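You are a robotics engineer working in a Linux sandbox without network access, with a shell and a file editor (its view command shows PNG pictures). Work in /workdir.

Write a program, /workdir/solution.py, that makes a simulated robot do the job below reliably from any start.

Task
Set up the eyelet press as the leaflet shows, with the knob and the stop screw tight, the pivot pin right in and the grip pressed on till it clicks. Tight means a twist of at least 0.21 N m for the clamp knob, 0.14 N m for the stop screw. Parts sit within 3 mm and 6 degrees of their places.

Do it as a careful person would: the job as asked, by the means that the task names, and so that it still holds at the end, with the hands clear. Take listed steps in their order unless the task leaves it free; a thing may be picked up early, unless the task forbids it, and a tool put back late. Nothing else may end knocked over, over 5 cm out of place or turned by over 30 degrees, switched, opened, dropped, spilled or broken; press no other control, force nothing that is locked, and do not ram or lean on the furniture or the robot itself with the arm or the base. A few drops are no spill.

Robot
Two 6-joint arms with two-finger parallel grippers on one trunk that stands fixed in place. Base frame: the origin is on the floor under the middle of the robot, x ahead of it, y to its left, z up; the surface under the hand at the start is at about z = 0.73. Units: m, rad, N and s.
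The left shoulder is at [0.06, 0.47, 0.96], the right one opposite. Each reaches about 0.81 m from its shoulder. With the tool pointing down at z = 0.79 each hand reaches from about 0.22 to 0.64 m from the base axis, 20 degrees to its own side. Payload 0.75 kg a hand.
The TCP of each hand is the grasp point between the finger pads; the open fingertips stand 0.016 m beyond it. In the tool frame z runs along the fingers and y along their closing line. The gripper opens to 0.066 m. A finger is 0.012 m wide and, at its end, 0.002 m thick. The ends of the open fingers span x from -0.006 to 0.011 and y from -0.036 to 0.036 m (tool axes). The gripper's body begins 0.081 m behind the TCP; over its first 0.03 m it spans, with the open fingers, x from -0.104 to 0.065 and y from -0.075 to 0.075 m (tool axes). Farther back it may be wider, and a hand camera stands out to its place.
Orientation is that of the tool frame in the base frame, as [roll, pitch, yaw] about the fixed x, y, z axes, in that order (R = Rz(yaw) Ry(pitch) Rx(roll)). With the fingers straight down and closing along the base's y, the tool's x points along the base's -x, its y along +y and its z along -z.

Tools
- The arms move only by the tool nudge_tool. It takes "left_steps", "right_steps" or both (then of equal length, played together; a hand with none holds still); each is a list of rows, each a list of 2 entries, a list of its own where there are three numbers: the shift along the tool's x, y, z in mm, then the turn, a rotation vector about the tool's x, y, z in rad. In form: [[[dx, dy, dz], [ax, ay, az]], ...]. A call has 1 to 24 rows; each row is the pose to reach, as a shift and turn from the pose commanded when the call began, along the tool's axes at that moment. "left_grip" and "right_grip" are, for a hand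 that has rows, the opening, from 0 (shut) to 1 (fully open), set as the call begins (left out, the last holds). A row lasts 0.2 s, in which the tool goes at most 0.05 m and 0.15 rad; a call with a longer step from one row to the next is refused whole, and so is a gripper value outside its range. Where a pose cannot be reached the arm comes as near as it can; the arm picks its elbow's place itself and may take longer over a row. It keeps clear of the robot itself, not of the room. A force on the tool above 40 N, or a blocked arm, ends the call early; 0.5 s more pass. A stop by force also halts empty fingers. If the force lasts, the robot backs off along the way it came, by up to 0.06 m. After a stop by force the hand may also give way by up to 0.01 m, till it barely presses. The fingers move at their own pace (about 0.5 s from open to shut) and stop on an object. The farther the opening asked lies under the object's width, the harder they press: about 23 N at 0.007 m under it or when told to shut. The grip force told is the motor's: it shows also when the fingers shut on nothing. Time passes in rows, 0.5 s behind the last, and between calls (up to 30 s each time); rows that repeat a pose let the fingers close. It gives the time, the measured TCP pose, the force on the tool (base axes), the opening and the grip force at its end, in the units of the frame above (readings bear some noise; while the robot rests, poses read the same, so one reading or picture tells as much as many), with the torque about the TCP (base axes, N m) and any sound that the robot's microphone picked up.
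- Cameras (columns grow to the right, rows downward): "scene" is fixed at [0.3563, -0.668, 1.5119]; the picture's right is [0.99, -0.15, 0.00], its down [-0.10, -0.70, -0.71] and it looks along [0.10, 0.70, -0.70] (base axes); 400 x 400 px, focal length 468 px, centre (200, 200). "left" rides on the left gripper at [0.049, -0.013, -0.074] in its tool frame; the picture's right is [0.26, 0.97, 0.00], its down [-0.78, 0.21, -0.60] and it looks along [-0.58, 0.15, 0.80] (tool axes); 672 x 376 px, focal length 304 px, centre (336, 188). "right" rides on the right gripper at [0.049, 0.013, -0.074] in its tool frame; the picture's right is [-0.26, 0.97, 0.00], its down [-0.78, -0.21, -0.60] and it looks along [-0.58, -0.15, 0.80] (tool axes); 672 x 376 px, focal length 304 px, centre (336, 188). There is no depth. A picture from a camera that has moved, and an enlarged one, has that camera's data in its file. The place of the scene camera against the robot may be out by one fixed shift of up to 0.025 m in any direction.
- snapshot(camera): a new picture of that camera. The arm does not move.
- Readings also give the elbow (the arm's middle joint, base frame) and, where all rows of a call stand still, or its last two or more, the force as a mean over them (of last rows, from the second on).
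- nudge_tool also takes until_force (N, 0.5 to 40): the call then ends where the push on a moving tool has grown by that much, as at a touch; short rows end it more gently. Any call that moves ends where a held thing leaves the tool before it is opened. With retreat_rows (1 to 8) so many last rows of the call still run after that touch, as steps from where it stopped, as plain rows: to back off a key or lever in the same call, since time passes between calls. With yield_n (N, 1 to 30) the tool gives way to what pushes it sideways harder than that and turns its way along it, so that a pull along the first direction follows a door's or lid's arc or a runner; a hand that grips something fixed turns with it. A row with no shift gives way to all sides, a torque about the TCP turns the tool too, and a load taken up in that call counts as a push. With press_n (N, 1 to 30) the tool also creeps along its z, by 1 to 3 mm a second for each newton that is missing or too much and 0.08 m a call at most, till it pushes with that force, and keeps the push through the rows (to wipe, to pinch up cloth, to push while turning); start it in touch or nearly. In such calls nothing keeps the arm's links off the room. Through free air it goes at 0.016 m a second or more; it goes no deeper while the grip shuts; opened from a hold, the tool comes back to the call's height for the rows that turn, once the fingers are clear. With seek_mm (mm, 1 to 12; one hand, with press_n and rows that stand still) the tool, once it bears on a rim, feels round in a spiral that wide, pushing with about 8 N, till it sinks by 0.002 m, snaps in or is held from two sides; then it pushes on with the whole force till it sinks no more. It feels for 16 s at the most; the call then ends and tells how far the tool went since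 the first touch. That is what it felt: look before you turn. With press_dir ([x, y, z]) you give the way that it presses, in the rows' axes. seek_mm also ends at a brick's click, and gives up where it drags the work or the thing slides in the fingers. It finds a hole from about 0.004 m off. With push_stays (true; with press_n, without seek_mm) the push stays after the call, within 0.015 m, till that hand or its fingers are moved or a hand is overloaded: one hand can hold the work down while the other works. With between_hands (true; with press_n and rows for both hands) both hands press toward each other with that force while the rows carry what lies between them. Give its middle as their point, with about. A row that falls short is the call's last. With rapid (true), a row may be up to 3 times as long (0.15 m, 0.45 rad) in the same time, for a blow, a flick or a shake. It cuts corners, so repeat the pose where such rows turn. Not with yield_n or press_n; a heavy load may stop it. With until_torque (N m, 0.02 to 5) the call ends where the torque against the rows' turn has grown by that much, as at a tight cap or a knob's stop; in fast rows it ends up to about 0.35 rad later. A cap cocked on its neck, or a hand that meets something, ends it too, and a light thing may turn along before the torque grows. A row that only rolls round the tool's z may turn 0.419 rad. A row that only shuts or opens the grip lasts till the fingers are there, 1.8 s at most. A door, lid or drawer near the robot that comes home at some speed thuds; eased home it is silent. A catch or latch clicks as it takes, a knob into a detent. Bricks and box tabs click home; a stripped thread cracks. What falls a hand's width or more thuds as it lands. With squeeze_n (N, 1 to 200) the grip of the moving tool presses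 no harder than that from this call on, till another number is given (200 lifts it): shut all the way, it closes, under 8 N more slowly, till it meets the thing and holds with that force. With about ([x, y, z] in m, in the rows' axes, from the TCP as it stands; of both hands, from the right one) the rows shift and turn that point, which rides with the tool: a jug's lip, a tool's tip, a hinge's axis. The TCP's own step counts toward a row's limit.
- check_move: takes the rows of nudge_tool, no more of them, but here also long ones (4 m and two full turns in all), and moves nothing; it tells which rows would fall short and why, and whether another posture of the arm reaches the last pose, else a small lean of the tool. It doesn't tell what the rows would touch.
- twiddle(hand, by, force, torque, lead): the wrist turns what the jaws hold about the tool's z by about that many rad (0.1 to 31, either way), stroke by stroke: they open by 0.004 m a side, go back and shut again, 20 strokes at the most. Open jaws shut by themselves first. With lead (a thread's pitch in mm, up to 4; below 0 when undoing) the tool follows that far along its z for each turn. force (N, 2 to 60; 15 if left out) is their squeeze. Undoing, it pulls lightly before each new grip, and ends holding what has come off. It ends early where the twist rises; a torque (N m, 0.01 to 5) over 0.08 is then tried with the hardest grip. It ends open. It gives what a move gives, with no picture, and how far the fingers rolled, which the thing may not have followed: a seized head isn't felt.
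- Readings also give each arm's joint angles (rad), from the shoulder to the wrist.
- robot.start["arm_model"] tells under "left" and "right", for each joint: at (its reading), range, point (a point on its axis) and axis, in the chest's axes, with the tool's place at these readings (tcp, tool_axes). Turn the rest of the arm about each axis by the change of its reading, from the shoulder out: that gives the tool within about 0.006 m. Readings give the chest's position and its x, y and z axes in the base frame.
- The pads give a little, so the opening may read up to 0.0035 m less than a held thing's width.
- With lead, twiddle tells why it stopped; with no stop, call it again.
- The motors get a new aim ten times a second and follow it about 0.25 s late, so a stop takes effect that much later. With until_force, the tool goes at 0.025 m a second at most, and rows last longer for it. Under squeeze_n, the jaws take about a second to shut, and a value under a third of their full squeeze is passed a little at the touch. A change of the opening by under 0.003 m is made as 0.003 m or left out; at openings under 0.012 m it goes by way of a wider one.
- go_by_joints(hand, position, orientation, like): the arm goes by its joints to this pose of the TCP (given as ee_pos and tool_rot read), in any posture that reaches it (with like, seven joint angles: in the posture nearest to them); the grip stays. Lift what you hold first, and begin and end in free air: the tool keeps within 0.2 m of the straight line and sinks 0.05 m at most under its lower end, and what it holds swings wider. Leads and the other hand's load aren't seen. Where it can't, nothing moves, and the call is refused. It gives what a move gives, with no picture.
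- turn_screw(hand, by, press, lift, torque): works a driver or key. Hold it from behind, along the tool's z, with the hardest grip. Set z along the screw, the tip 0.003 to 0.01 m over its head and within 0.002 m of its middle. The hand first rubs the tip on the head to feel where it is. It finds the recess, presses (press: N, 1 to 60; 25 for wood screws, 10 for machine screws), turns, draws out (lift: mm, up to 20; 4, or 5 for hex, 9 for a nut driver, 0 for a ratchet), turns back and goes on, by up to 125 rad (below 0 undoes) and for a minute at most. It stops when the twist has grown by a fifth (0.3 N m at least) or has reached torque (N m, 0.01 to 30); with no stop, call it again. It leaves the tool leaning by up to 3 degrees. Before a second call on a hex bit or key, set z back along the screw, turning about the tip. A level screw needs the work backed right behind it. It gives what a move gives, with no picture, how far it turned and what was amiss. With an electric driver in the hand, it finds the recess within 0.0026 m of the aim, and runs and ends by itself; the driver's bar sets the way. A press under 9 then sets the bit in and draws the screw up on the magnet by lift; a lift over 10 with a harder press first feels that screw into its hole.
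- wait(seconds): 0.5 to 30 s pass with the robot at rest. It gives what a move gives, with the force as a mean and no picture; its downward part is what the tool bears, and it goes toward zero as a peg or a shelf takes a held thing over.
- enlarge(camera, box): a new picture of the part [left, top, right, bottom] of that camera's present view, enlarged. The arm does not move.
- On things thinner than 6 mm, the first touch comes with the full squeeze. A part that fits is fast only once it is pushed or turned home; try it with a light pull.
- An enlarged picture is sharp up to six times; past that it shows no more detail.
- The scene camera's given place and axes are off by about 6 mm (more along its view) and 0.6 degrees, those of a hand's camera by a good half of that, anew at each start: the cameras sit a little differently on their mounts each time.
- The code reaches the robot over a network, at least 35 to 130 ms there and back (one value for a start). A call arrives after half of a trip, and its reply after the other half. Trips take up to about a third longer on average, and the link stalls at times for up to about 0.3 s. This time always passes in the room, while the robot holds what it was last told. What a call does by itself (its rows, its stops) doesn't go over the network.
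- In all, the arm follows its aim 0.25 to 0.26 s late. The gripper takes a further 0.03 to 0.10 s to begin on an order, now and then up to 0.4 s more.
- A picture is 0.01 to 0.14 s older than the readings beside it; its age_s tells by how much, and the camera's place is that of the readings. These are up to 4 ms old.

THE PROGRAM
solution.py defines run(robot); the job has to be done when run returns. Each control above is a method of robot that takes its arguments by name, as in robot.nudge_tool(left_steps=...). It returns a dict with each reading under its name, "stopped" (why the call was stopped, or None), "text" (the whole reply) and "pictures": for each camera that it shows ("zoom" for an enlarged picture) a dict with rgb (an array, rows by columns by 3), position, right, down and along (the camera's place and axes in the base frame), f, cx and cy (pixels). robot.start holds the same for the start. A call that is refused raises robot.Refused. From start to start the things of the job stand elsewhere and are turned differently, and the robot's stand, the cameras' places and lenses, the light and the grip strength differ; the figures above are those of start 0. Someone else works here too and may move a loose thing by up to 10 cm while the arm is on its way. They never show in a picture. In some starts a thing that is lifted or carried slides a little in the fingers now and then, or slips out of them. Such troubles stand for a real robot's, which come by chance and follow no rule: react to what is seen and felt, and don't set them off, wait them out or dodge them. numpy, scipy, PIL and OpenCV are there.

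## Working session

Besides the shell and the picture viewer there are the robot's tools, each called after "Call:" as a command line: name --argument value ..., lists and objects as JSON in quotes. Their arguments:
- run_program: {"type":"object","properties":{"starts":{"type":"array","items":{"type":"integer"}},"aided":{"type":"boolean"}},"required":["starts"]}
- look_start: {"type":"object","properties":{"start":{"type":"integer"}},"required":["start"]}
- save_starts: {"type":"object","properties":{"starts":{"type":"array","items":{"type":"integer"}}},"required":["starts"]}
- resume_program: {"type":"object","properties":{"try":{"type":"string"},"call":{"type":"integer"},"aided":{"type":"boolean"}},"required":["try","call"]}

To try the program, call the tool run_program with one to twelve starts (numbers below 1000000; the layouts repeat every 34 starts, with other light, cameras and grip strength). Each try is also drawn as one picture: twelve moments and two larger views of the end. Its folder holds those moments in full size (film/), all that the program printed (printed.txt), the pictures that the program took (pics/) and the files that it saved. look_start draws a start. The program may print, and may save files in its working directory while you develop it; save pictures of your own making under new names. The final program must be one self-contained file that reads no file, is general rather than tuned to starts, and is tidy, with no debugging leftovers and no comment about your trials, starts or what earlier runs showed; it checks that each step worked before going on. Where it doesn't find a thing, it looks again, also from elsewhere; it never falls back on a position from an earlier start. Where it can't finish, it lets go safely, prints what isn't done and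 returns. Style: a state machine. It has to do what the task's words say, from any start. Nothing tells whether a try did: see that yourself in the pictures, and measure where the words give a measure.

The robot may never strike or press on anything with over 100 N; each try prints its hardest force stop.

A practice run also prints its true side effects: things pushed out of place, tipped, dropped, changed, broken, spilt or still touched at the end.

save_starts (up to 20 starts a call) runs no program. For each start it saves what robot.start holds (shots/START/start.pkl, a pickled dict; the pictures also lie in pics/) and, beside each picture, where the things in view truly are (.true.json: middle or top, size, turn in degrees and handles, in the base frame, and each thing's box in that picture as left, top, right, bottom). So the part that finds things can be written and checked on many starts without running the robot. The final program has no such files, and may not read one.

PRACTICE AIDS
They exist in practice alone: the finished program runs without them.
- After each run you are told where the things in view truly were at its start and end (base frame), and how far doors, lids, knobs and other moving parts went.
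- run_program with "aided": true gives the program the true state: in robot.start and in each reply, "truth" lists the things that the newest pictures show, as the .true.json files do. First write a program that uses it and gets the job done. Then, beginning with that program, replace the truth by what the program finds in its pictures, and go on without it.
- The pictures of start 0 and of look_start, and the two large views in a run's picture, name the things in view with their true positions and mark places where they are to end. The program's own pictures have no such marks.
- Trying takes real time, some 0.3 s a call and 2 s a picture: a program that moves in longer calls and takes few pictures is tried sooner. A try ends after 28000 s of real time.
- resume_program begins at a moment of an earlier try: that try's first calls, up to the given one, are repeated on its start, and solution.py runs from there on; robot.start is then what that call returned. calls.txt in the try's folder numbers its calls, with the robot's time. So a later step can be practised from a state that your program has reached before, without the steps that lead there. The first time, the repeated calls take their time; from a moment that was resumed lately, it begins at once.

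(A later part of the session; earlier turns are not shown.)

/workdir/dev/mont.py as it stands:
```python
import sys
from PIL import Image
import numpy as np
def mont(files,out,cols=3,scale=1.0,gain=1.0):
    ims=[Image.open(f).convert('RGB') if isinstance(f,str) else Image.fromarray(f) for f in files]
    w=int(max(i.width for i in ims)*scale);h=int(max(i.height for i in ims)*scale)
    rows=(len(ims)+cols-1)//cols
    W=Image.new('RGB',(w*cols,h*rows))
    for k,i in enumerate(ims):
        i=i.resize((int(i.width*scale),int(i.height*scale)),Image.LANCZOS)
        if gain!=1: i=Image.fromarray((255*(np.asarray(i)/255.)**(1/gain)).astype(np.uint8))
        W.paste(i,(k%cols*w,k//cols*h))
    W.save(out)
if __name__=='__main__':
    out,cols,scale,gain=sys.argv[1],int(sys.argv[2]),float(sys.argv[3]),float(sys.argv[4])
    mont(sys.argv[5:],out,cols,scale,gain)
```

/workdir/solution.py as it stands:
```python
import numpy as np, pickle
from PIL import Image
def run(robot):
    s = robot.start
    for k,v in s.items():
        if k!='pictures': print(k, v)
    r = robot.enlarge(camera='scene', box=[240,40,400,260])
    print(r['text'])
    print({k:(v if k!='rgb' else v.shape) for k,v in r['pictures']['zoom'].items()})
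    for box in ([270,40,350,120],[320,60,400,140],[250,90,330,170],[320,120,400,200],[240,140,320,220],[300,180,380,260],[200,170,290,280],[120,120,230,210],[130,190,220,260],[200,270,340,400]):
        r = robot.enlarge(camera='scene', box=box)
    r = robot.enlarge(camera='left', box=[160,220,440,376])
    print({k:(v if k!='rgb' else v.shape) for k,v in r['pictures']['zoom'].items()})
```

View /workdir/pics/m.png

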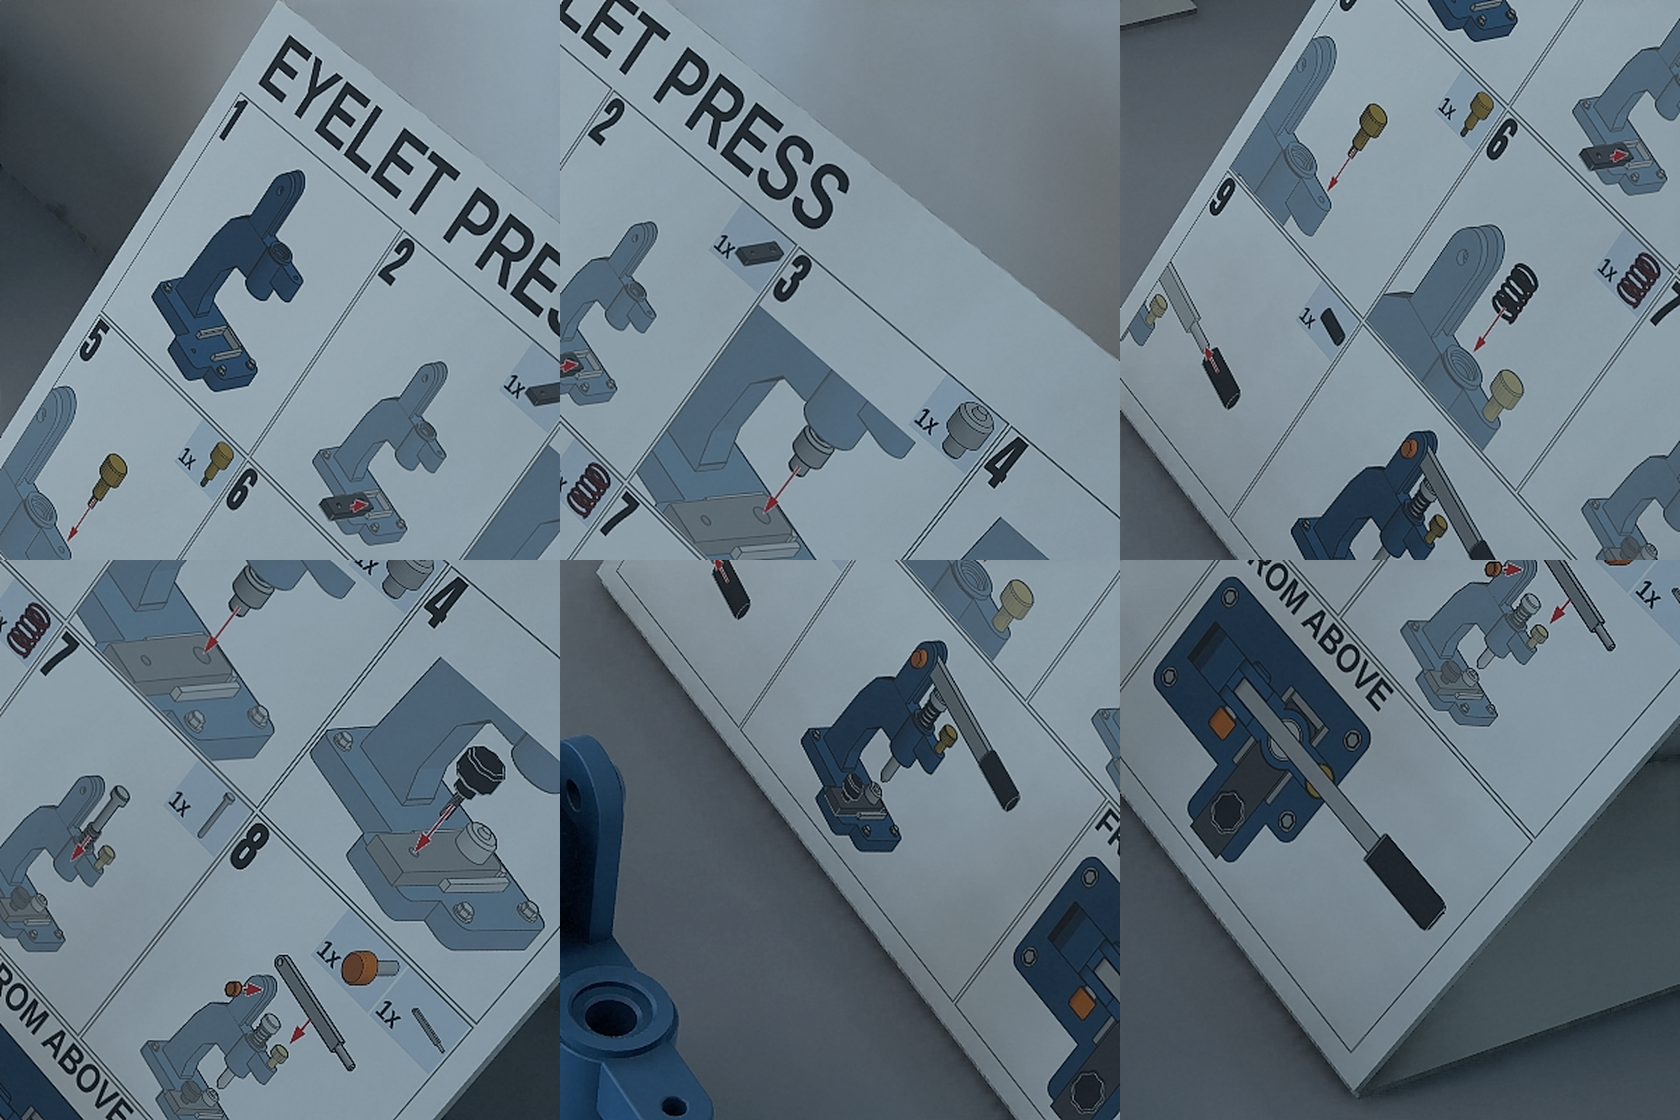

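View /workdir/pics/m2.png

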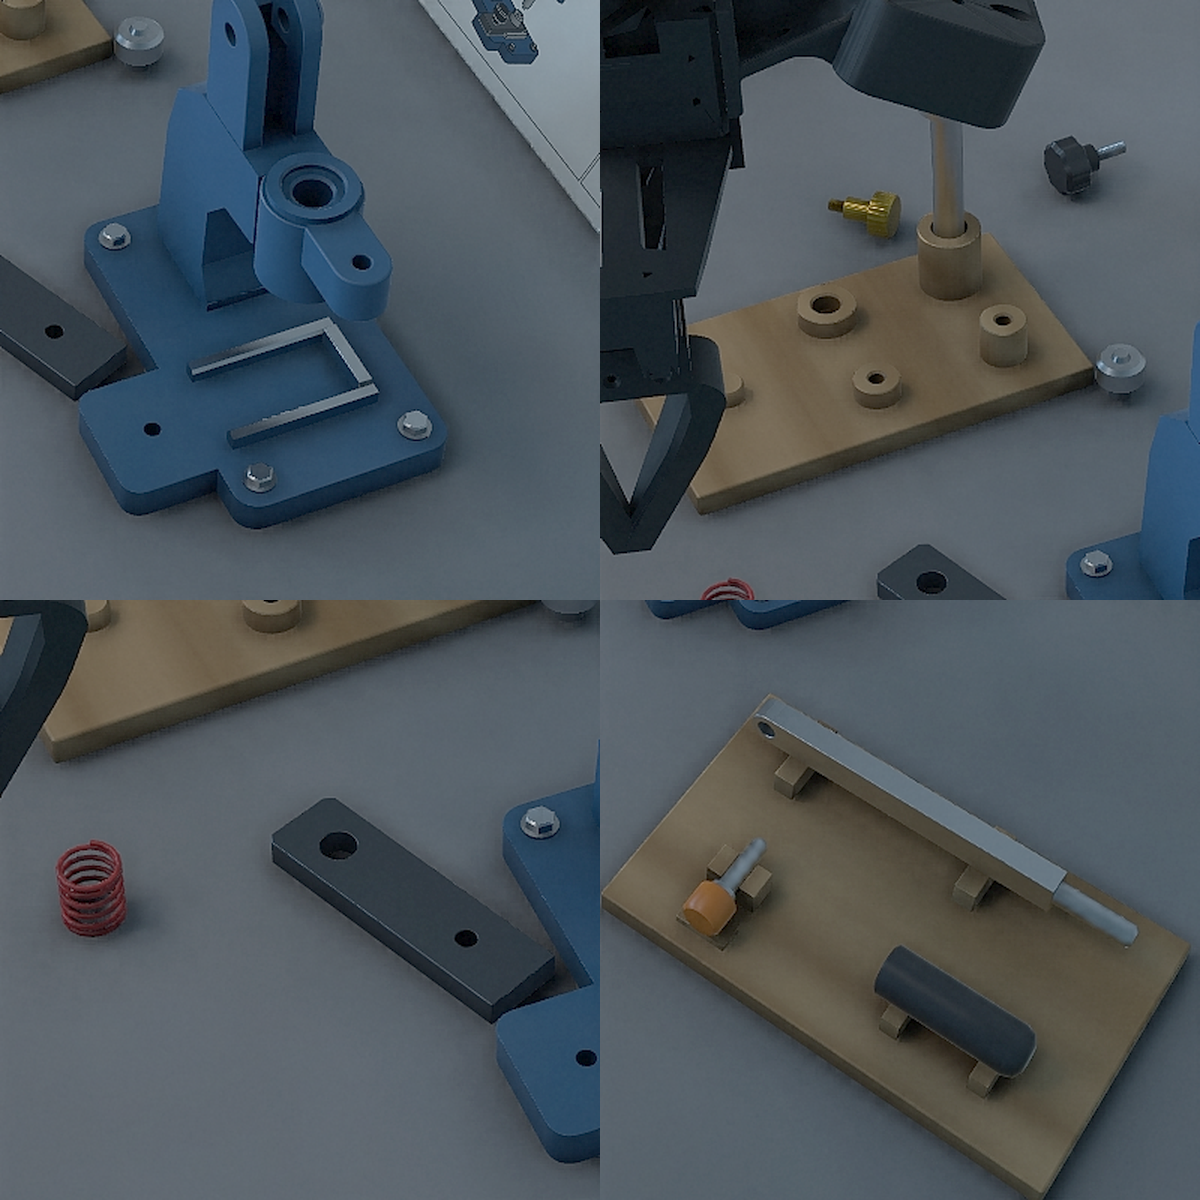

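View /workdir/runs/003_start0/film.png

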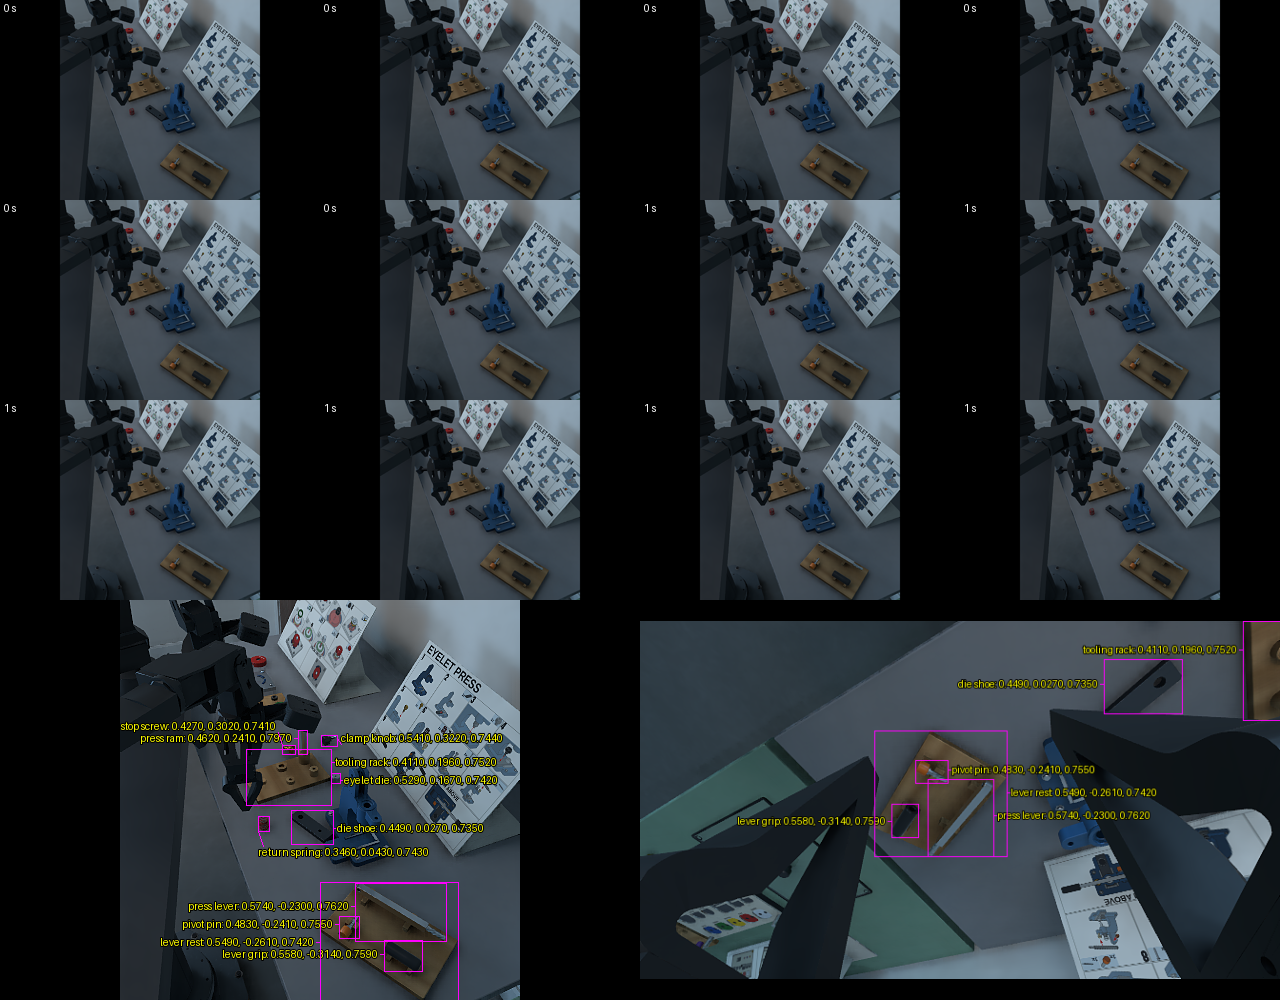

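```bash
cd /workdir; cat > dev/lay.py <<'EOF'
import json,pickle,numpy as np
T={}
for i in range(20):
    d={}
    for c in ('scene','left','right'):
        for t in json.load(open(f'shots/{i}/pics/000_{c}.true.json'))['things']:
            d[t['name']]=t
    T[i]=d
names=sorted({n for d in T.values() for n in d})
for n in names:
    print(n, {tuple(d[n]['size']) for d in T.values() if n in d})
    if n in('press lever','pivot pin','lever grip','press ram'): continue
    print('  '+' | '.join(f"{i}:{d[n]['centre'][0]*1000:.0f},{d[n]['centre'][1]*1000:.0f},{d[n]['centre'][2]*1000:.0f} y{d[n]['yaw']:.0f} t{d[n]['tilt']}" for i,d in T.items() if n in d))
for i in range(20):
    s=pickle.load(open(f'shots/{i}/start.pkl','rb'))
    p=s['pictures']
    print(i,s['chest position'],s['arm_model']['left']['point'][1],p['scene']['position'],p['scene']['f'],p['left']['f'],p['right']['f'],T[i].get('lever rest',{}).get('foot_top_z'))
EOF
python3 dev/lay.py; python3 -c "
import cv2,scipy,numpy;print(cv2.__version__,scipy.__version__,numpy.__version__)
import importlib
for m in 'torch sklearn numba matplotlib mujoco skimage jax'.split():
    print(m, importlib.util.find_spec(m) is not None)
"; which gcc g++ cc; free -g; lscpu | grep -E 'Model name|Flags' | cut -c1-1500; df -h /workdir /tmp
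```

```text
brake ring {(0.035, 0.036, 0.004)}
  5:242,484,751 y-57 t0
clamp knob {(0.028, 0.028, 0.039)}
  0:541,322,744 y20 t90 | 1:439,298,744 y-92 t90 | 2:624,227,744 y103 t90 | 3:501,147,744 y-78 t90 | 4:532,163,744 y72 t90 | 5:444,174,744 y97 t90 | 6:631,183,744 y-84 t90 | 7:496,22,744 y151 t90 | 8:466,166,744 y113 t90 | 9:356,179,744 y-144 t90 | 10:424,315,744 y55 t90 | 11:533,328,744 y-93 t90 | 12:615,76,744 y-67 t90 | 13:476,268,744 y6 t90 | 14:452,97,744 y5 t90 | 15:437,433,744 y37 t92 | 16:484,314,744 y178 t90 | 17:426,317,744 y51 t90 | 18:457,246,744 y-54 t90 | 19:456,-25,744 y-171 t90
die shoe {(0.03, 0.106, 0.01)}
  0:449,27,735 y37 t0 | 1:272,179,735 y-92 t0 | 2:395,303,735 y63 t0 | 3:293,47,735 y74 t0 | 4:389,113,735 y68 t0 | 5:321,23,735 y86 t0 | 6:403,-24,735 y147 t0 | 7:576,-252,735 y41 t0 | 8:341,-140,735 y31 t0 | 9:238,10,735 y156 t0 | 10:314,106,735 y19 t0 | 11:540,193,735 y-179 t0 | 12:366,250,735 y102 t0 | 13:375,177,735 y56 t0 | 14:557,176,735 y-2 t0 | 15:499,147,735 y-52 t0 | 16:262,138,735 y-110 t0 | 17:242,116,735 y52 t0 | 18:298,113,735 y-150 t0 | 19:505,-129,735 y-143 t0
eyelet die {(0.022, 0.022, 0.024)}
  0:529,167,742 y111 t0 | 1:334,280,742 y22 t0 | 2:383,-19,742 y-58 t0 | 3:379,384,742 y-167 t0 | 4:439,98,752 y-125 t0 | 5:242,147,742 y111 t0 | 6:435,-24,742 y-4 t156 | 7:306,-28,742 y50 t0 | 8:367,142,742 y-7 t0 | 9:466,291,742 y-6 t0 | 11:374,316,754 y103 t0 | 12:637,32,742 y-174 t0 | 13:334,284,742 y-132 t0 | 14:269,252,754 y91 t0 | 15:391,290,742 y137 t0 | 16:489,120,742 y151 t0 | 17:419,479,742 y-79 t0 | 18:566,295,742 y-76 t0
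eyelet press leaflet {(0.42, 0.193, 0.265)}
  10:607,394,863 y-54 t0 | 11:713,87,863 y-79 t0 | 13:680,94,863 y-90 t0 | 17:663,163,863 y-87 t0 | 18:651,-32,863 y-82 t0
lever grip {(0.022, 0.022, 0.064)}
lever rest {(0.21, 0.13, 0.025)}
  0:549,-261,742 y-46 t0 | 1:527,-98,742 y-47 t0 | 2:497,-216,742 y-64 t0 | 3:293,-154,742 y-91 t0 | 4:443,-190,742 y-99 t0 | 5:502,-128,742 y-28 t0 | 6:539,-310,742 y-110 t0 | 7:329,-301,742 y-82 t0 | 9:391,-254,742 y-86 t0 | 10:411,-66,742 y-39 t0 | 11:415,-72,742 y-86 t0 | 13:435,-110,742 y-85 t0 | 14:328,-246,742 y-105 t0 | 15:337,-82,742 y-65 t0 | 16:472,-116,742 y-75 t0 | 17:411,-75,742 y-101 t0 | 18:356,-117,742 y-66 t0 | 19:463,-373,742 y-52 t0
pivot pin {(0.018, 0.018, 0.047)}
press lever {(0.016, 0.012, 0.183)}
press ram {(0.026, 0.026, 0.11)}
return spring {(0.021, 0.022, 0.026)}
  0:346,43,743 y83 t0 | 1:369,29,743 y145 t0 | 2:363,175,743 y-22 t0 | 3:451,213,740 y-2 t90 | 4:323,257,740 y151 t90 | 5:531,280,743 y86 t0 | 6:390,187,755 y-123 t0 | 7:322,165,743 y-26 t0 | 8:271,296,743 y-27 t0 | 9:336,-70,757 y-78 t0 | 10:383,87,740 y-170 t90 | 11:245,222,743 y-47 t0 | 12:550,238,743 y-116 t0 | 13:296,148,743 y-63 t0 | 14:512,153,743 y-41 t0 | 15:363,343,743 y173 t0 | 16:279,376,740 y98 t90 | 17:240,51,743 y-115 t0 | 18:307,372,743 y60 t0 | 19:236,123,743 y154 t0
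rewind button {(0.019, 0.02, 0.009)}
  2:425,488,747 y-79 t0 | 19:293,355,747 y-83 t0
small parts board {(0.11, 0.12, 0.022)}
  5:205,489,741 y-57 t0
stop screw {(0.022, 0.022, 0.033)}
  0:427,302,741 y154 t90 | 1:398,261,741 y-12 t90 | 2:509,218,753 y-23 t90 | 3:420,174,741 y53 t90 | 4:369,244,738 y-5 t70 | 5:311,239,753 y-109 t90 | 6:579,50,741 y91 t90 | 7:476,220,753 y-14 t90 | 8:417,395,746 y93 t180 | 9:333,86,741 y-108 t90 | 10:333,271,741 y-144 t90 | 11:393,234,741 y-29 t90 | 12:437,73,753 y-68 t90 | 13:442,310,741 y103 t90 | 14:393,134,741 y58 t90 | 15:308,280,741 y-25 t90 | 16:366,413,753 y-170 t90 | 17:291,256,741 y36 t90 | 18:400,209,741 y77 t90 | 19:408,-12,741 y87 t90
tooling rack {(0.108, 0.19, 0.044)}
  0:411,196,752 y-72 t0 | 1:313,364,752 y-82 t0 | 2:496,207,752 y-79 t0 | 3:497,290,752 y-92 t0 | 4:428,323,752 y-95 t0 | 5:344,236,752 y-56 t0 | 6:422,229,752 y-82 t0 | 7:487,166,752 y-56 t0 | 8:430,310,752 y-90 t0 | 9:291,241,752 y-76 t0 | 10:204,389,752 y-64 t0 | 11:293,342,752 y-73 t0 | 12:421,66,752 y-42 t0 | 13:423,428,752 y-93 t0 | 14:363,262,752 y-60 t0 | 15:335,452,752 y-88 t0 | 17:279,405,752 y-72 t0 | 18:436,327,752 y-92 t0 | 19:386,83,752 y-119 t0
0 [-0.0001, 0.0002, 0.9599] [0.06, 0.47, 0.0] [ 0.3563 -0.668   1.5119] 467.5 304.1 304.1 [0.73, 0.755]
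1 [-0.0002, -0.0, 0.9599] [0.06, 0.47, 0.0] [-0.1     0.9492  1.6095] 549.5 304.1 304.1 [0.73, 0.755]
2 [-0.0001, -0.0001, 0.9601] [0.06, 0.47, 0.0] [ 0.2663 -0.5271  1.519 ] 483.6 304.1 304.1 [0.73, 0.755]
3 [0.0001, 0.0001, 0.9599] [0.06, 0.47, 0.0] [0.4193 0.7964 1.4149] 391.5 304.1 304.1 [0.73, 0.755]
4 [0.0001, 0.0, 0.9599] [0.06, 0.47, 0.0] [0.2699 0.7143 1.4265] 380.9 304.1 304.1 [0.73, 0.755]
5 [-0.0, 0.0001, 0.96] [0.06, 0.47, 0.0] [ 0.639  -0.8648  1.7376] 547.4 304.1 304.1 [0.73, 0.755]
6 [0.0001, 0.0, 0.9601] [0.06, 0.47, 0.0] [ 0.2562 -0.5969  1.6083] 417.1 304.1 304.1 [0.73, 0.755]
7 [0.0, 0.0, 0.9599] [0.06, 0.47, 0.0] [ 0.1528 -0.6538  1.4888] 409.0 304.1 304.1 [0.73, 0.755]
8 [-0.0002, 0.0001, 0.9599] [0.06, 0.47, 0.0] [0.1073 0.6101 1.5646] 418.7 304.1 304.1 None
9 [-0.0, 0.0001, 0.96] [0.06, 0.47, 0.0] [-0.2319 -0.5236  1.3834] 473.6 304.1 304.1 [0.73, 0.755]
10 [-0.0, 0.0, 0.9601] [0.06, 0.47, 0.0] [-0.392   0.2784  1.3345] 413.3 304.1 304.1 [0.73, 0.755]
11 [0.0, 0.0002, 0.9601] [0.06, 0.47, 0.0] [-0.0144 -0.941   2.1021] 549.5 304.1 304.1 [0.73, 0.755]
12 [0.0, -0.0001, 0.9599] [0.06, 0.47, 0.0] [ 0.3947 -0.7027  1.5636] 474.2 304.1 304.1 None
13 [-0.0001, -0.0001, 0.9598] [0.06, 0.47, 0.0] [ 0.1622 -0.5701  1.365 ] 472.5 304.1 304.1 [0.73, 0.755]
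14 [0.0001, -0.0001, 0.96] [0.06, 0.47, 0.0] [ 0.1252 -0.1137  1.7212] 444.9 304.1 304.1 [0.73, 0.755]
15 [0.0001, 0.0, 0.96] [0.06, 0.47, 0.0] [-0.2412  0.5528  1.4045] 402.5 304.1 304.1 [0.73, 0.755]
16 [-0.0, 0.0, 0.9598] [0.06, 0.47, 0.0] [0.1972 0.8164 1.4191] 405.2 304.1 304.1 [0.73, 0.755]
17 [-0.0, 0.0001, 0.9601] [0.06, 0.47, 0.0] [-0.1698 -0.4292  1.4009] 462.2 304.1 304.1 [0.73, 0.755]
18 [-0.0, -0.0003, 0.96] [0.06, 0.47, 0.0] [-0.1812 -0.9689  2.0348] 549.5 304.1 304.1 [0.73, 0.755]
19 [0.0, -0.0, 0.96] [0.06, 0.47, 0.0] [-0.0619  0.1606  1.6239] 395.4 304.1 304.1 [0.73, 0.755]
4.12.0 1.16.1 2.3.5
torch False
sklearn False
numba False
matplotlib False
mujoco True
skimage False
jax False
               total        used        free      shared  buff/cache   available
Mem:               3           0           3           0           0           3
Swap:              0           0           0
Filesystem      Size  Used Avail Use% Mounted on
/dev/vda        252G  1.4G   80G   2% /
/dev/vda        252G  1.4G   80G   2% /which: no gcc in (/usr/local/sbin:/usr/local/bin:/usr/sbin:/usr/bin:/sbin:/bin)
which: no g++ in (/usr/local/sbin:/usr/local/bin:/usr/sbin:/usr/bin:/sbin:/bin)
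which: no cc in (/usr/local/sbin:/usr/local/bin:/usr/sbin:/usr/bin:/sbin:/bin)
bash: lscpu: command not found
```

```bash
cd /workdir
cat > dev/k0.py <<'EOF'
import pickle,numpy as np,cv2
from scipy.spatial.transform import Rotation as Ro
np.set_printoptions(precision=4,suppress=True,linewidth=150)
for i in (0,1,5,9):
  s=pickle.load(open(f'shots/{i}/start.pkl','rb'))
  for h in ('left','right'):
    m=s['arm_model'][h]
    P=np.array(m['point']);A=np.array(m['axis']);q=np.array(m['at'])
    t=np.array(m['tcp']);R=np.array(m['tool_axes']).T
    for j in range(7):
        if j==2: continue
        r=Ro.from_rotvec(-q[j]*A[j]/np.linalg.norm(A[j])).as_matrix()
        c=P[j].copy()
        P[j+1:]=(P[j+1:]-c)@r.T+c;A[j+1:]=A[j+1:]@r.T;t=r@(t-c)+c;R=r@R
    if i==0: print(h);print(np.c_[P,A]);print(R)
    print(t,P[3],P[5])
# rough press place
for i in range(20):
    s=pickle.load(open(f'shots/{i}/start.pkl','rb'));p=s['pictures']['scene']
    print(i,s['left_ee_pos'],s['right_ee_pos'],s['left_tool_rot'])
s=pickle.load(open(f'shots/0/start.pkl','rb'));p=s['pictures']['scene']
for u,v,z in[(220,249,.744),(252,204,.83),(260,217,.83)]:
    d=p['along']+p['right']*(u-200)/p['f']+p['down']*(v-200)/p['f']
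    print(p['position']+d*(z-p['position'][2])/d[2])
EOF
python3 dev/k0.py
```

```text
left
[[ 0.06    0.47   -0.048   0.      0.     -1.    ]
 [ 0.06    0.47    0.     -0.0001  1.      0.    ]
 [ 0.06    0.47    0.      0.      0.      0.    ]
 [ 0.1195  0.47    0.3    -0.0001  1.     -0.    ]
 [ 0.1196  0.47    0.5    -0.0001 -0.     -1.    ]
 [ 0.1196  0.47    0.6    -0.      1.      0.    ]
 [ 0.1196  0.47    0.7047 -0.0001 -0.     -1.    ]]
[[ 1.      0.0008 -0.0007]
 [-0.0007  1.      0.    ]
 [ 0.0007 -0.      1.    ]]
[0.1194 0.4699 0.7997] [0.1195 0.47   0.3   ] [0.1196 0.47   0.6   ]
right
[[ 0.06   -0.47   -0.0481  0.      0.      1.    ]
 [ 0.06   -0.47    0.      0.0001  1.      0.    ]
 [ 0.06   -0.47    0.      0.      0.      0.    ]
 [ 0.1195 -0.4701  0.3     0.0001  1.     -0.    ]
 [ 0.1196 -0.47    0.5     0.     -0.      1.    ]
 [ 0.1195 -0.47    0.6     0.0001  1.     -0.    ]
 [ 0.1195 -0.47    0.7048  0.      0.0001  1.    ]]
[[ 1.     -0.0007 -0.0008]
 [ 0.0007  1.      0.0001]
 [ 0.0008 -0.0001  1.    ]]
[ 0.1194 -0.4699  0.7998] [ 0.1195 -0.4701  0.3   ] [ 0.1195 -0.47    0.6   ]
[0.1194 0.47   0.7997] [0.1195 0.47   0.3   ] [0.1195 0.47   0.6   ]
[ 0.1196 -0.4701  0.7997] [ 0.1196 -0.47    0.3   ] [ 0.1197 -0.4701  0.5999]
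[0.1195 0.4701 0.7997] [0.1195 0.47   0.3   ] [0.1195 0.4701 0.6   ]
[ 0.1196 -0.47    0.7998] [ 0.1196 -0.47    0.3   ] [ 0.1196 -0.4699  0.6   ]
[0.1194 0.4701 0.7997] [0.1196 0.47   0.3   ] [0.1196 0.47   0.6   ]
[ 0.1194 -0.47    0.7997] [ 0.1195 -0.47    0.3   ] [ 0.1195 -0.47    0.6   ]
0 [0.279, 0.0789, 1.0543] [0.3241, -0.1427, 1.025] [3.128, -0.009, -3.142]
1 [0.3331, 0.253, 1.0902] [0.2768, -0.0873, 1.0686] [3.136, -0.009, 3.141]
2 [0.3205, 0.1491, 1.025] [0.2715, -0.1021, 1.0761] [3.134, -0.009, 3.14]
3 [0.3203, 0.1514, 1.0564] [0.3433, -0.0885, 1.0237] [3.129, -0.009, 3.141]
4 [0.3222, 0.1479, 1.0252] [0.3234, -0.1451, 1.0255] [3.133, -0.007, 3.142]
5 [0.3619, 0.2107, 1.0243] [0.328, -0.1334, 1.0242] [3.133, -0.01, -3.141]
6 [0.2825, 0.0673, 1.0629] [0.3231, -0.1452, 1.0495] [3.128, -0.007, -3.14]
7 [0.3524, 0.0374, 1.0229] [0.2705, -0.2295, 1.1498] [3.128, -0.007, 3.14]
8 [0.2712, 0.105, 1.0605] [0.2719, -0.1018, 1.062] [3.129, -0.005, 3.141]
9 [0.2877, 0.0427, 1.0834] [0.3656, -0.276, 1.079] [3.128, -0.007, 3.141]
10 [0.3903, 0.3258, 1.0561] [0.3426, -0.0886, 1.0237] [3.136, -0.009, 3.14]
11 [0.2791, 0.2193, 1.1284] [0.3487, -0.0587, 1.023] [3.133, -0.005, 3.14]
12 [0.2639, 0.1207, 1.0903] [0.3241, -0.1432, 1.0241] [3.131, -0.007, -3.141]
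13 [0.3635, 0.2074, 1.0248] [0.284, -0.059, 1.0463] [3.131, -0.01, -3.142]
14 [0.3359, 0.1127, 1.0241] [0.3177, -0.157, 1.0255] [3.133, -0.009, 3.14]
15 [0.3249, 0.2643, 1.1253] [0.2898, -0.008, 1.0224] [3.135, -0.009, 3.14]
16 [0.2932, 0.1989, 1.1339] [0.3521, -0.0378, 1.0235] [3.135, -0.003, -3.14]
17 [0.3379, 0.2476, 1.1031] [0.3518, -0.0424, 1.0228] [3.135, -0.008, 3.141]
18 [0.3515, 0.2275, 1.0817] [0.3513, -0.0443, 1.0228] [3.133, -0.009, 3.14]
19 [0.29, -0.0005, 1.0225] [0.3349, -0.3669, 1.1511] [3.127, -0.009, 3.141]
[ 0.4905 -0.0509  0.744 ]
[ 0.5617 -0.0123  0.83  ]
[ 0.5692 -0.0506  0.83  ]
```

```bash
cd /workdir; mkdir -p src; cat > src/a_base.py <<'EOF'
import math

import cv2
import numpy as np
from scipy.optimize import least_squares
from scipy.spatial.transform import Rotation

DEG = math.pi / 180
MM = 0.001
EX, EY, EZ = np.eye(3)
HANDS = ("left", "right")


# ---------------------------------------------------------------- geometry

def unit(v):
    v = np.asarray(v, float)
    return v / (np.linalg.norm(v, axis=-1, keepdims=True) + 1e-12)


def norm(v):
    return float(np.linalg.norm(v))


def wrap(a):
    return (a + math.pi) % (2 * math.pi) - math.pi


def rot(v):
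    """Rotation matrix of a rotation vector."""
    return cv2.Rodrigues(np.asarray(v, float))[0]


def rotvec(R):
    return Rotation.from_matrix(R).as_rotvec()


def pose(R=None, p=(0, 0, 0)):
    T = np.eye(4)
    if R is not None:
        T[:3, :3] = R
    T[:3, 3] = p
    return T


def inv(T):
    return pose(T[:3, :3].T, -T[:3, :3].T @ T[:3, 3])


def apply(T, P):
    return np.asarray(P, float) @ T[:3, :3].T + T[:3, 3]


def shifted(T, d):
    return pose(T[:3, :3], T[:3, 3] + d)


def turned(T, v, about):
    """T turned by the rotation vector v about a point, both in T's parent frame."""
    R = rot(v)
    return pose(R @ T[:3, :3], R @ (T[:3, 3] - about) + about)


def gap(A, B):
    """Shift and turn, in the parent's axes, that lead from pose A to pose B."""
    return B[:3, 3] - A[:3, 3], rotvec(B[:3, :3] @ A[:3, :3].T)


def blend(A, B, s):
    d, w = gap(A, B)
    return pose(rot(w * s) @ A[:3, :3], A[:3, 3] + d * s)


def swing(a, b):
    """The shortest rotation vector that takes direction a to direction b."""
    c = np.cross(a, b)
    if norm(c) < 1e-9 and np.dot(a, b) < 0:
        return unit(np.cross(a, EX if abs(a[0]) < 0.8 else EY)) * math.pi
    return unit(c) * math.atan2(norm(c), np.dot(a, b))


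def heading(v):
    return math.atan2(v[1], v[0])


def tool_axes(yaw, tilt):
    """Fingers down, then leaned by tilt so that they point toward the heading yaw."""
    return rot(EZ * yaw) @ rot(EY * (math.pi - tilt))


# -------------------------------------------------------------- kinematics

SIDE = {"left": -1.0, "right": 1.0}
SHOULDER = {"left": np.array([0.06, 0.47, 0.96]), "right": np.array([0.06, -0.47, 0.96])}
LINKS = np.array([[0, 0, 0], [0.05955, 0, 0.3], [0, 0, 0.2], [0, 0, 0.1], [0, 0, 0.1047], [0, 0, 0.095]])
Q_LOW = np.array([-3.054, -1.815, 0.035, -3.054, -1.832, -3.054])
Q_HIGH = np.array([3.054, 1.221, 3.106, 3.054, 2.199, 3.054])


def joint_frames(hand, q):
    """Points and axes of the six joints, and the tool's pose."""
    R, p = np.eye(3), SHOULDER[hand].copy()
    points, axes = np.empty((6, 3)), np.empty((6, 3))
    for j in range(6):
        local = EY if j in (1, 2, 4) else EZ * SIDE[hand]
        points[j], axes[j] = p, R @ local
        R = R @ rot(local * q[j])
        p = p + R @ LINKS[j]
    return points, axes, pose(R, p)


def forward(hand, q):
    return joint_frames(hand, q)[2]


def inverse(hand, T, like=None):
    """Joint angles (elbow up) for a tool pose, or None when it is beyond the arm's length."""
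    w = T[:3, 3] - (LINKS[4, 2] + LINKS[5, 2]) * T[:3, 2] - SHOULDER[hand]
    upper, fore = norm(LINKS[1]), LINKS[2, 2] + LINKS[3, 2]
    kink = math.atan2(LINKS[1, 0], LINKS[1, 2])
    c = (w @ w - upper ** 2 - fore ** 2) / (2 * upper * fore)
    if abs(c) >= 1:
        return None
    bend = math.acos(c)
    a = heading(w)
    lean = math.atan2(math.hypot(w[0], w[1]), w[2]) - math.atan2(fore * math.sin(bend), upper + fore * c)
    q2, q3 = lean - kink, bend + kink
    W = (rot(EZ * a) @ rot(EY * (q2 + q3))).T @ T[:3, :3]
    q5 = math.acos(min(1, max(-1, W[2, 2])))
    q4, q6 = math.atan2(W[1, 2], W[0, 2]), math.atan2(W[2, 1], -W[2, 0])
    s = SIDE[hand]
    q = np.array([s * a, q2, q3, s * q4, q5, s * q6])
    if like is None:
        return q
    flipped = np.array([s * a, q2, q3, s * wrap(q4 + math.pi), -q5, s * wrap(q6 + math.pi)])
    return min(q, flipped, key=lambda v: norm(v - like))
EOF
cat > dev/t1.py <<'EOF'
import time, os, pickle
def reading(r,h):
    return pose(Rotation.from_euler('xyz',r[h+'_tool_rot']).as_matrix(), r[h+'_ee_pos'])
def run(robot):
    np.set_printoptions(precision=2,suppress=True,linewidth=150)
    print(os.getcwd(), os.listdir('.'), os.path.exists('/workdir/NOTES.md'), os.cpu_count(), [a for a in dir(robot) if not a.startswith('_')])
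    h='left'
    T=pose(tool_axes(-0.4,0.3),[0.36,0.25,0.98])
    t=time.time()
    r=robot.go_by_joints(hand=h,position=list(T[:3,3]),orientation=list(Rotation.from_matrix(T[:3,:3]).as_euler('xyz')))
    print(time.time()-t,r['text'],list(r['pictures']))
    print(inverse(h,reading(r,h)))
    C=T.copy()
    def step(d,n=1,**k):
        nonlocal C
        t=time.time()
        l=C[:3,:3].T@np.array(d,float)
        r=robot.nudge_tool(left_steps=[[list(l),[0,0,0]]]*n,**k)
        C=shifted(C,np.array(d)*MM)
        e,w=gap(C,reading(r,h))
        print(d,'%.2f'%(time.time()-t),r['time_s'],'pos',reading(r,h)[:3,3]*1000,'err',e*1000,w/DEG,'dq',(inverse(h,reading(r,h))-inverse(h,C))*1000,r[h+'_ft_force'],list(r['pictures']))
        return r
    r=step([0,0,0]);print(r['text'],type(r['pictures']))
    for ax in range(3):
        for s in [1]*8+[-1]*12+[1]*4:
            step((np.eye(3)[ax]*s*1.5).tolist())
    r=robot.wait(seconds=10);print(r['text'])
    t=time.time();r=robot.snapshot(camera='left');print(time.time()-t,r['text'])
    t=time.time();r=robot.enlarge(camera='left',box=[200,100,424,225]);print(time.time()-t,r['text'])
    print(robot.check_move(left_steps=[[[-500,0,0],[0,0,0]]])['text'])
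EOF
cat src/a_base.py dev/t1.py > solution.py
```

```text
(no output)
```

Call:
run_program --starts '[1]'

```text
start 1: the program ran to its end; ended at 72 s after 78 calls; force stops 0; side effects: none; picture: runs/004_start1/film.png
truly, at the start (base frame, m): die shoe middle [0.272, 0.179, 0.735], turned -92.0 degrees; eyelet die middle [0.334, 0.28, 0.742], turned 22.0 degrees; return spring middle [0.369, 0.029, 0.743], turned 145.0 degrees; press ram middle [0.37, 0.401, 0.797], turned -82.0 degrees; press lever middle [0.553, -0.067, 0.762], turned -172.0 degrees; pivot pin middle [0.461, -0.077, 0.755], turned -47.0 degrees; clamp knob middle [0.439, 0.298, 0.744], turned -92.0 degrees; stop screw middle [0.398, 0.261, 0.741], turned -12.0 degrees; lever grip middle [0.535, -0.151, 0.759], turned -47.0 degrees; tooling rack middle [0.313, 0.364, 0.752], turned -82.0 degrees; lever rest middle [0.527, -0.098, 0.742], turned -47.0 degrees
truly, at the end (base frame, m): die shoe middle [0.272, 0.179, 0.735], turned -92.0 degrees; eyelet die middle [0.334, 0.28, 0.742], turned 22.0 degrees; return spring middle [0.369, 0.029, 0.743], turned 145.0 degrees; press ram middle [0.37, 0.401, 0.797], turned -82.0 degrees; press lever middle [0.553, -0.067, 0.762], turned -172.0 degrees; pivot pin middle [0.461, -0.077, 0.755], turned -47.0 degrees; clamp knob middle [0.439, 0.298, 0.744], turned -92.0 degrees; stop screw middle [0.398, 0.261, 0.741], turned -12.0 degrees; lever grip middle [0.535, -0.151, 0.759], turned -47.0 degrees; tooling rack middle [0.313, 0.364, 0.752], turned -82.0 degrees; eyelet press leaflet middle [0.73, 0.21, 0.863], turned -82.0 degrees; lever rest middle [0.527, -0.098, 0.742], turned -47.0 degrees
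.2 -5.2] [ 0.71  0.88 -0.11] dq [-0.04 14.83 -2.03  1.11  6.72 -3.13] [4.2, -3.8, 3.5] []
[-0.0, -0.0, -1.5] 0.49 54.4 pos [359.4 250.  975.4] err [-0.6  0.  -4.6] [ 0.56  0.82 -0.03] dq [ 0.3  12.85 -1.54  2.01  5.9  -1.51] [3.8, -2.8, 3.9] []
[-0.0, -0.0, -1.5] 0.49 55.2 pos [359.3 250.  973.9] err [-0.7  0.  -4.6] [ 0.54  0.77 -0.03] dq [ 0.66 12.13 -0.54  1.51  4.7  -0.86] [3.3, -2.8, 4.4] []
[-0.0, -0.0, -1.5] 0.50 56.0 pos [359.7 249.6 973.7] err [-0.3 -0.4 -3.3] [ 0.39  0.7  -0.06] dq [-0.03 11.13 -3.62  3.56  6.17 -3.02] [2.1, -2.7, 4.2] []
[-0.0, -0.0, -1.5] 0.46 56.8 pos [359.6 249.6 972.8] err [-0.4 -0.4 -2.7] [ 0.35  0.6  -0.18] dq [ 0.15  9.11 -3.08  3.51  5.58 -4.86] [2.3, -3.2, 4.9] []
[-0.0, -0.0, -1.5] 0.60 57.6 pos [359.3 249.9 971.4] err [-0.7 -0.1 -2.6] [ 0.3   0.49 -0.12] dq [ 0.5   6.71 -0.34  2.29  3.47 -2.83] [1.7, -2.1, 4.5] []
[0.0, 0.0, 1.5] 0.49 58.4 pos [359.3 250.  971.3] err [-0.7  0.  -4.2] [ 0.3   0.49 -0.12] dq [ 0.26  8.28  3.56  1.98 -2.   -2.45] [-2.5, 1.7, -0.4] []
[0.0, 0.0, 1.5] 0.47 59.2 pos [358.6 250.7 971. ] err [-1.4  0.7 -6. ] [ 0.54  0.77 -0.15] dq [-0.02 10.55  6.19  2.03 -0.67 -3.33] [0.2, 0.4, -1.4] []
[0.0, 0.0, 1.5] 0.45 60.1 pos [357.7 251.2 970.9] err [-2.3  1.2 -7.6] [ 0.75  0.99 -0.06] dq [ 1.09 12.06  9.17  0.64  0.43 -0.16] [-2.7, 2.0, -3.5] []
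[0.0, 0.0, 1.5] 0.48 60.9 pos [357.5 251.5 971.7] err [-2.5  1.5 -8.3] [ 0.82  1.15 -0.11] dq [ 0.09 13.17  9.8   2.29  1.36 -2.9 ] [-4.6, 2.5, -4.5] []
time_s: 71.5
left_ee_pos: [0.3575, 0.2515, 0.9718]
left_tool_rot: [3.136, 0.276, 2.738]
left_ft_force: [-4.2, 3.3, -4.3]
left_mean force: [-4.37, 3.07, -4.65]
left_torque: [-0.14, -0.19, -0.06]
left_grip_width: 0.0659
left_finger_force: 0.1
left_joint angles: [0.677, -0.084, 0.0, 1.995, -0.096, 0.969, 0.318]
left_elbow: [0.087, 0.4491, 1.2641]
right_ee_pos: [0.2767, -0.0874, 1.0687]
right_tool_rot: [-3.128, -0.007, -3.141]
right_ft_force: [-1.8, -4.4, -3.2]
right_mean force: [-1.78, -3.69, -3.07]
right_torque: [0.28, -0.05, 0.01]
right_grip_width: 0.0659
right_finger_force: 0.0
right_joint angles: [1.056, 0.3, 0.0, 1.14, 0.0, 1.717, 1.054]
right_elbow: [0.132, -0.3429, 1.2291]
chest position: [-0.0002, -0.0, 0.9599]
chest axes: [[1.0, 0.0, 0.0], [0.0, 1.0, 0.0], [0.0, 0.0, 1.0]]
0.8326284885406494 taken
0.5226845741271973 3.00 times; it has an f, cx and cy of its own
left hand would fall short: row 1 (row 1: the arm is stretched; short by 0.264 m and 0.0 rad; no clear posture reaches the last pose from here)
```

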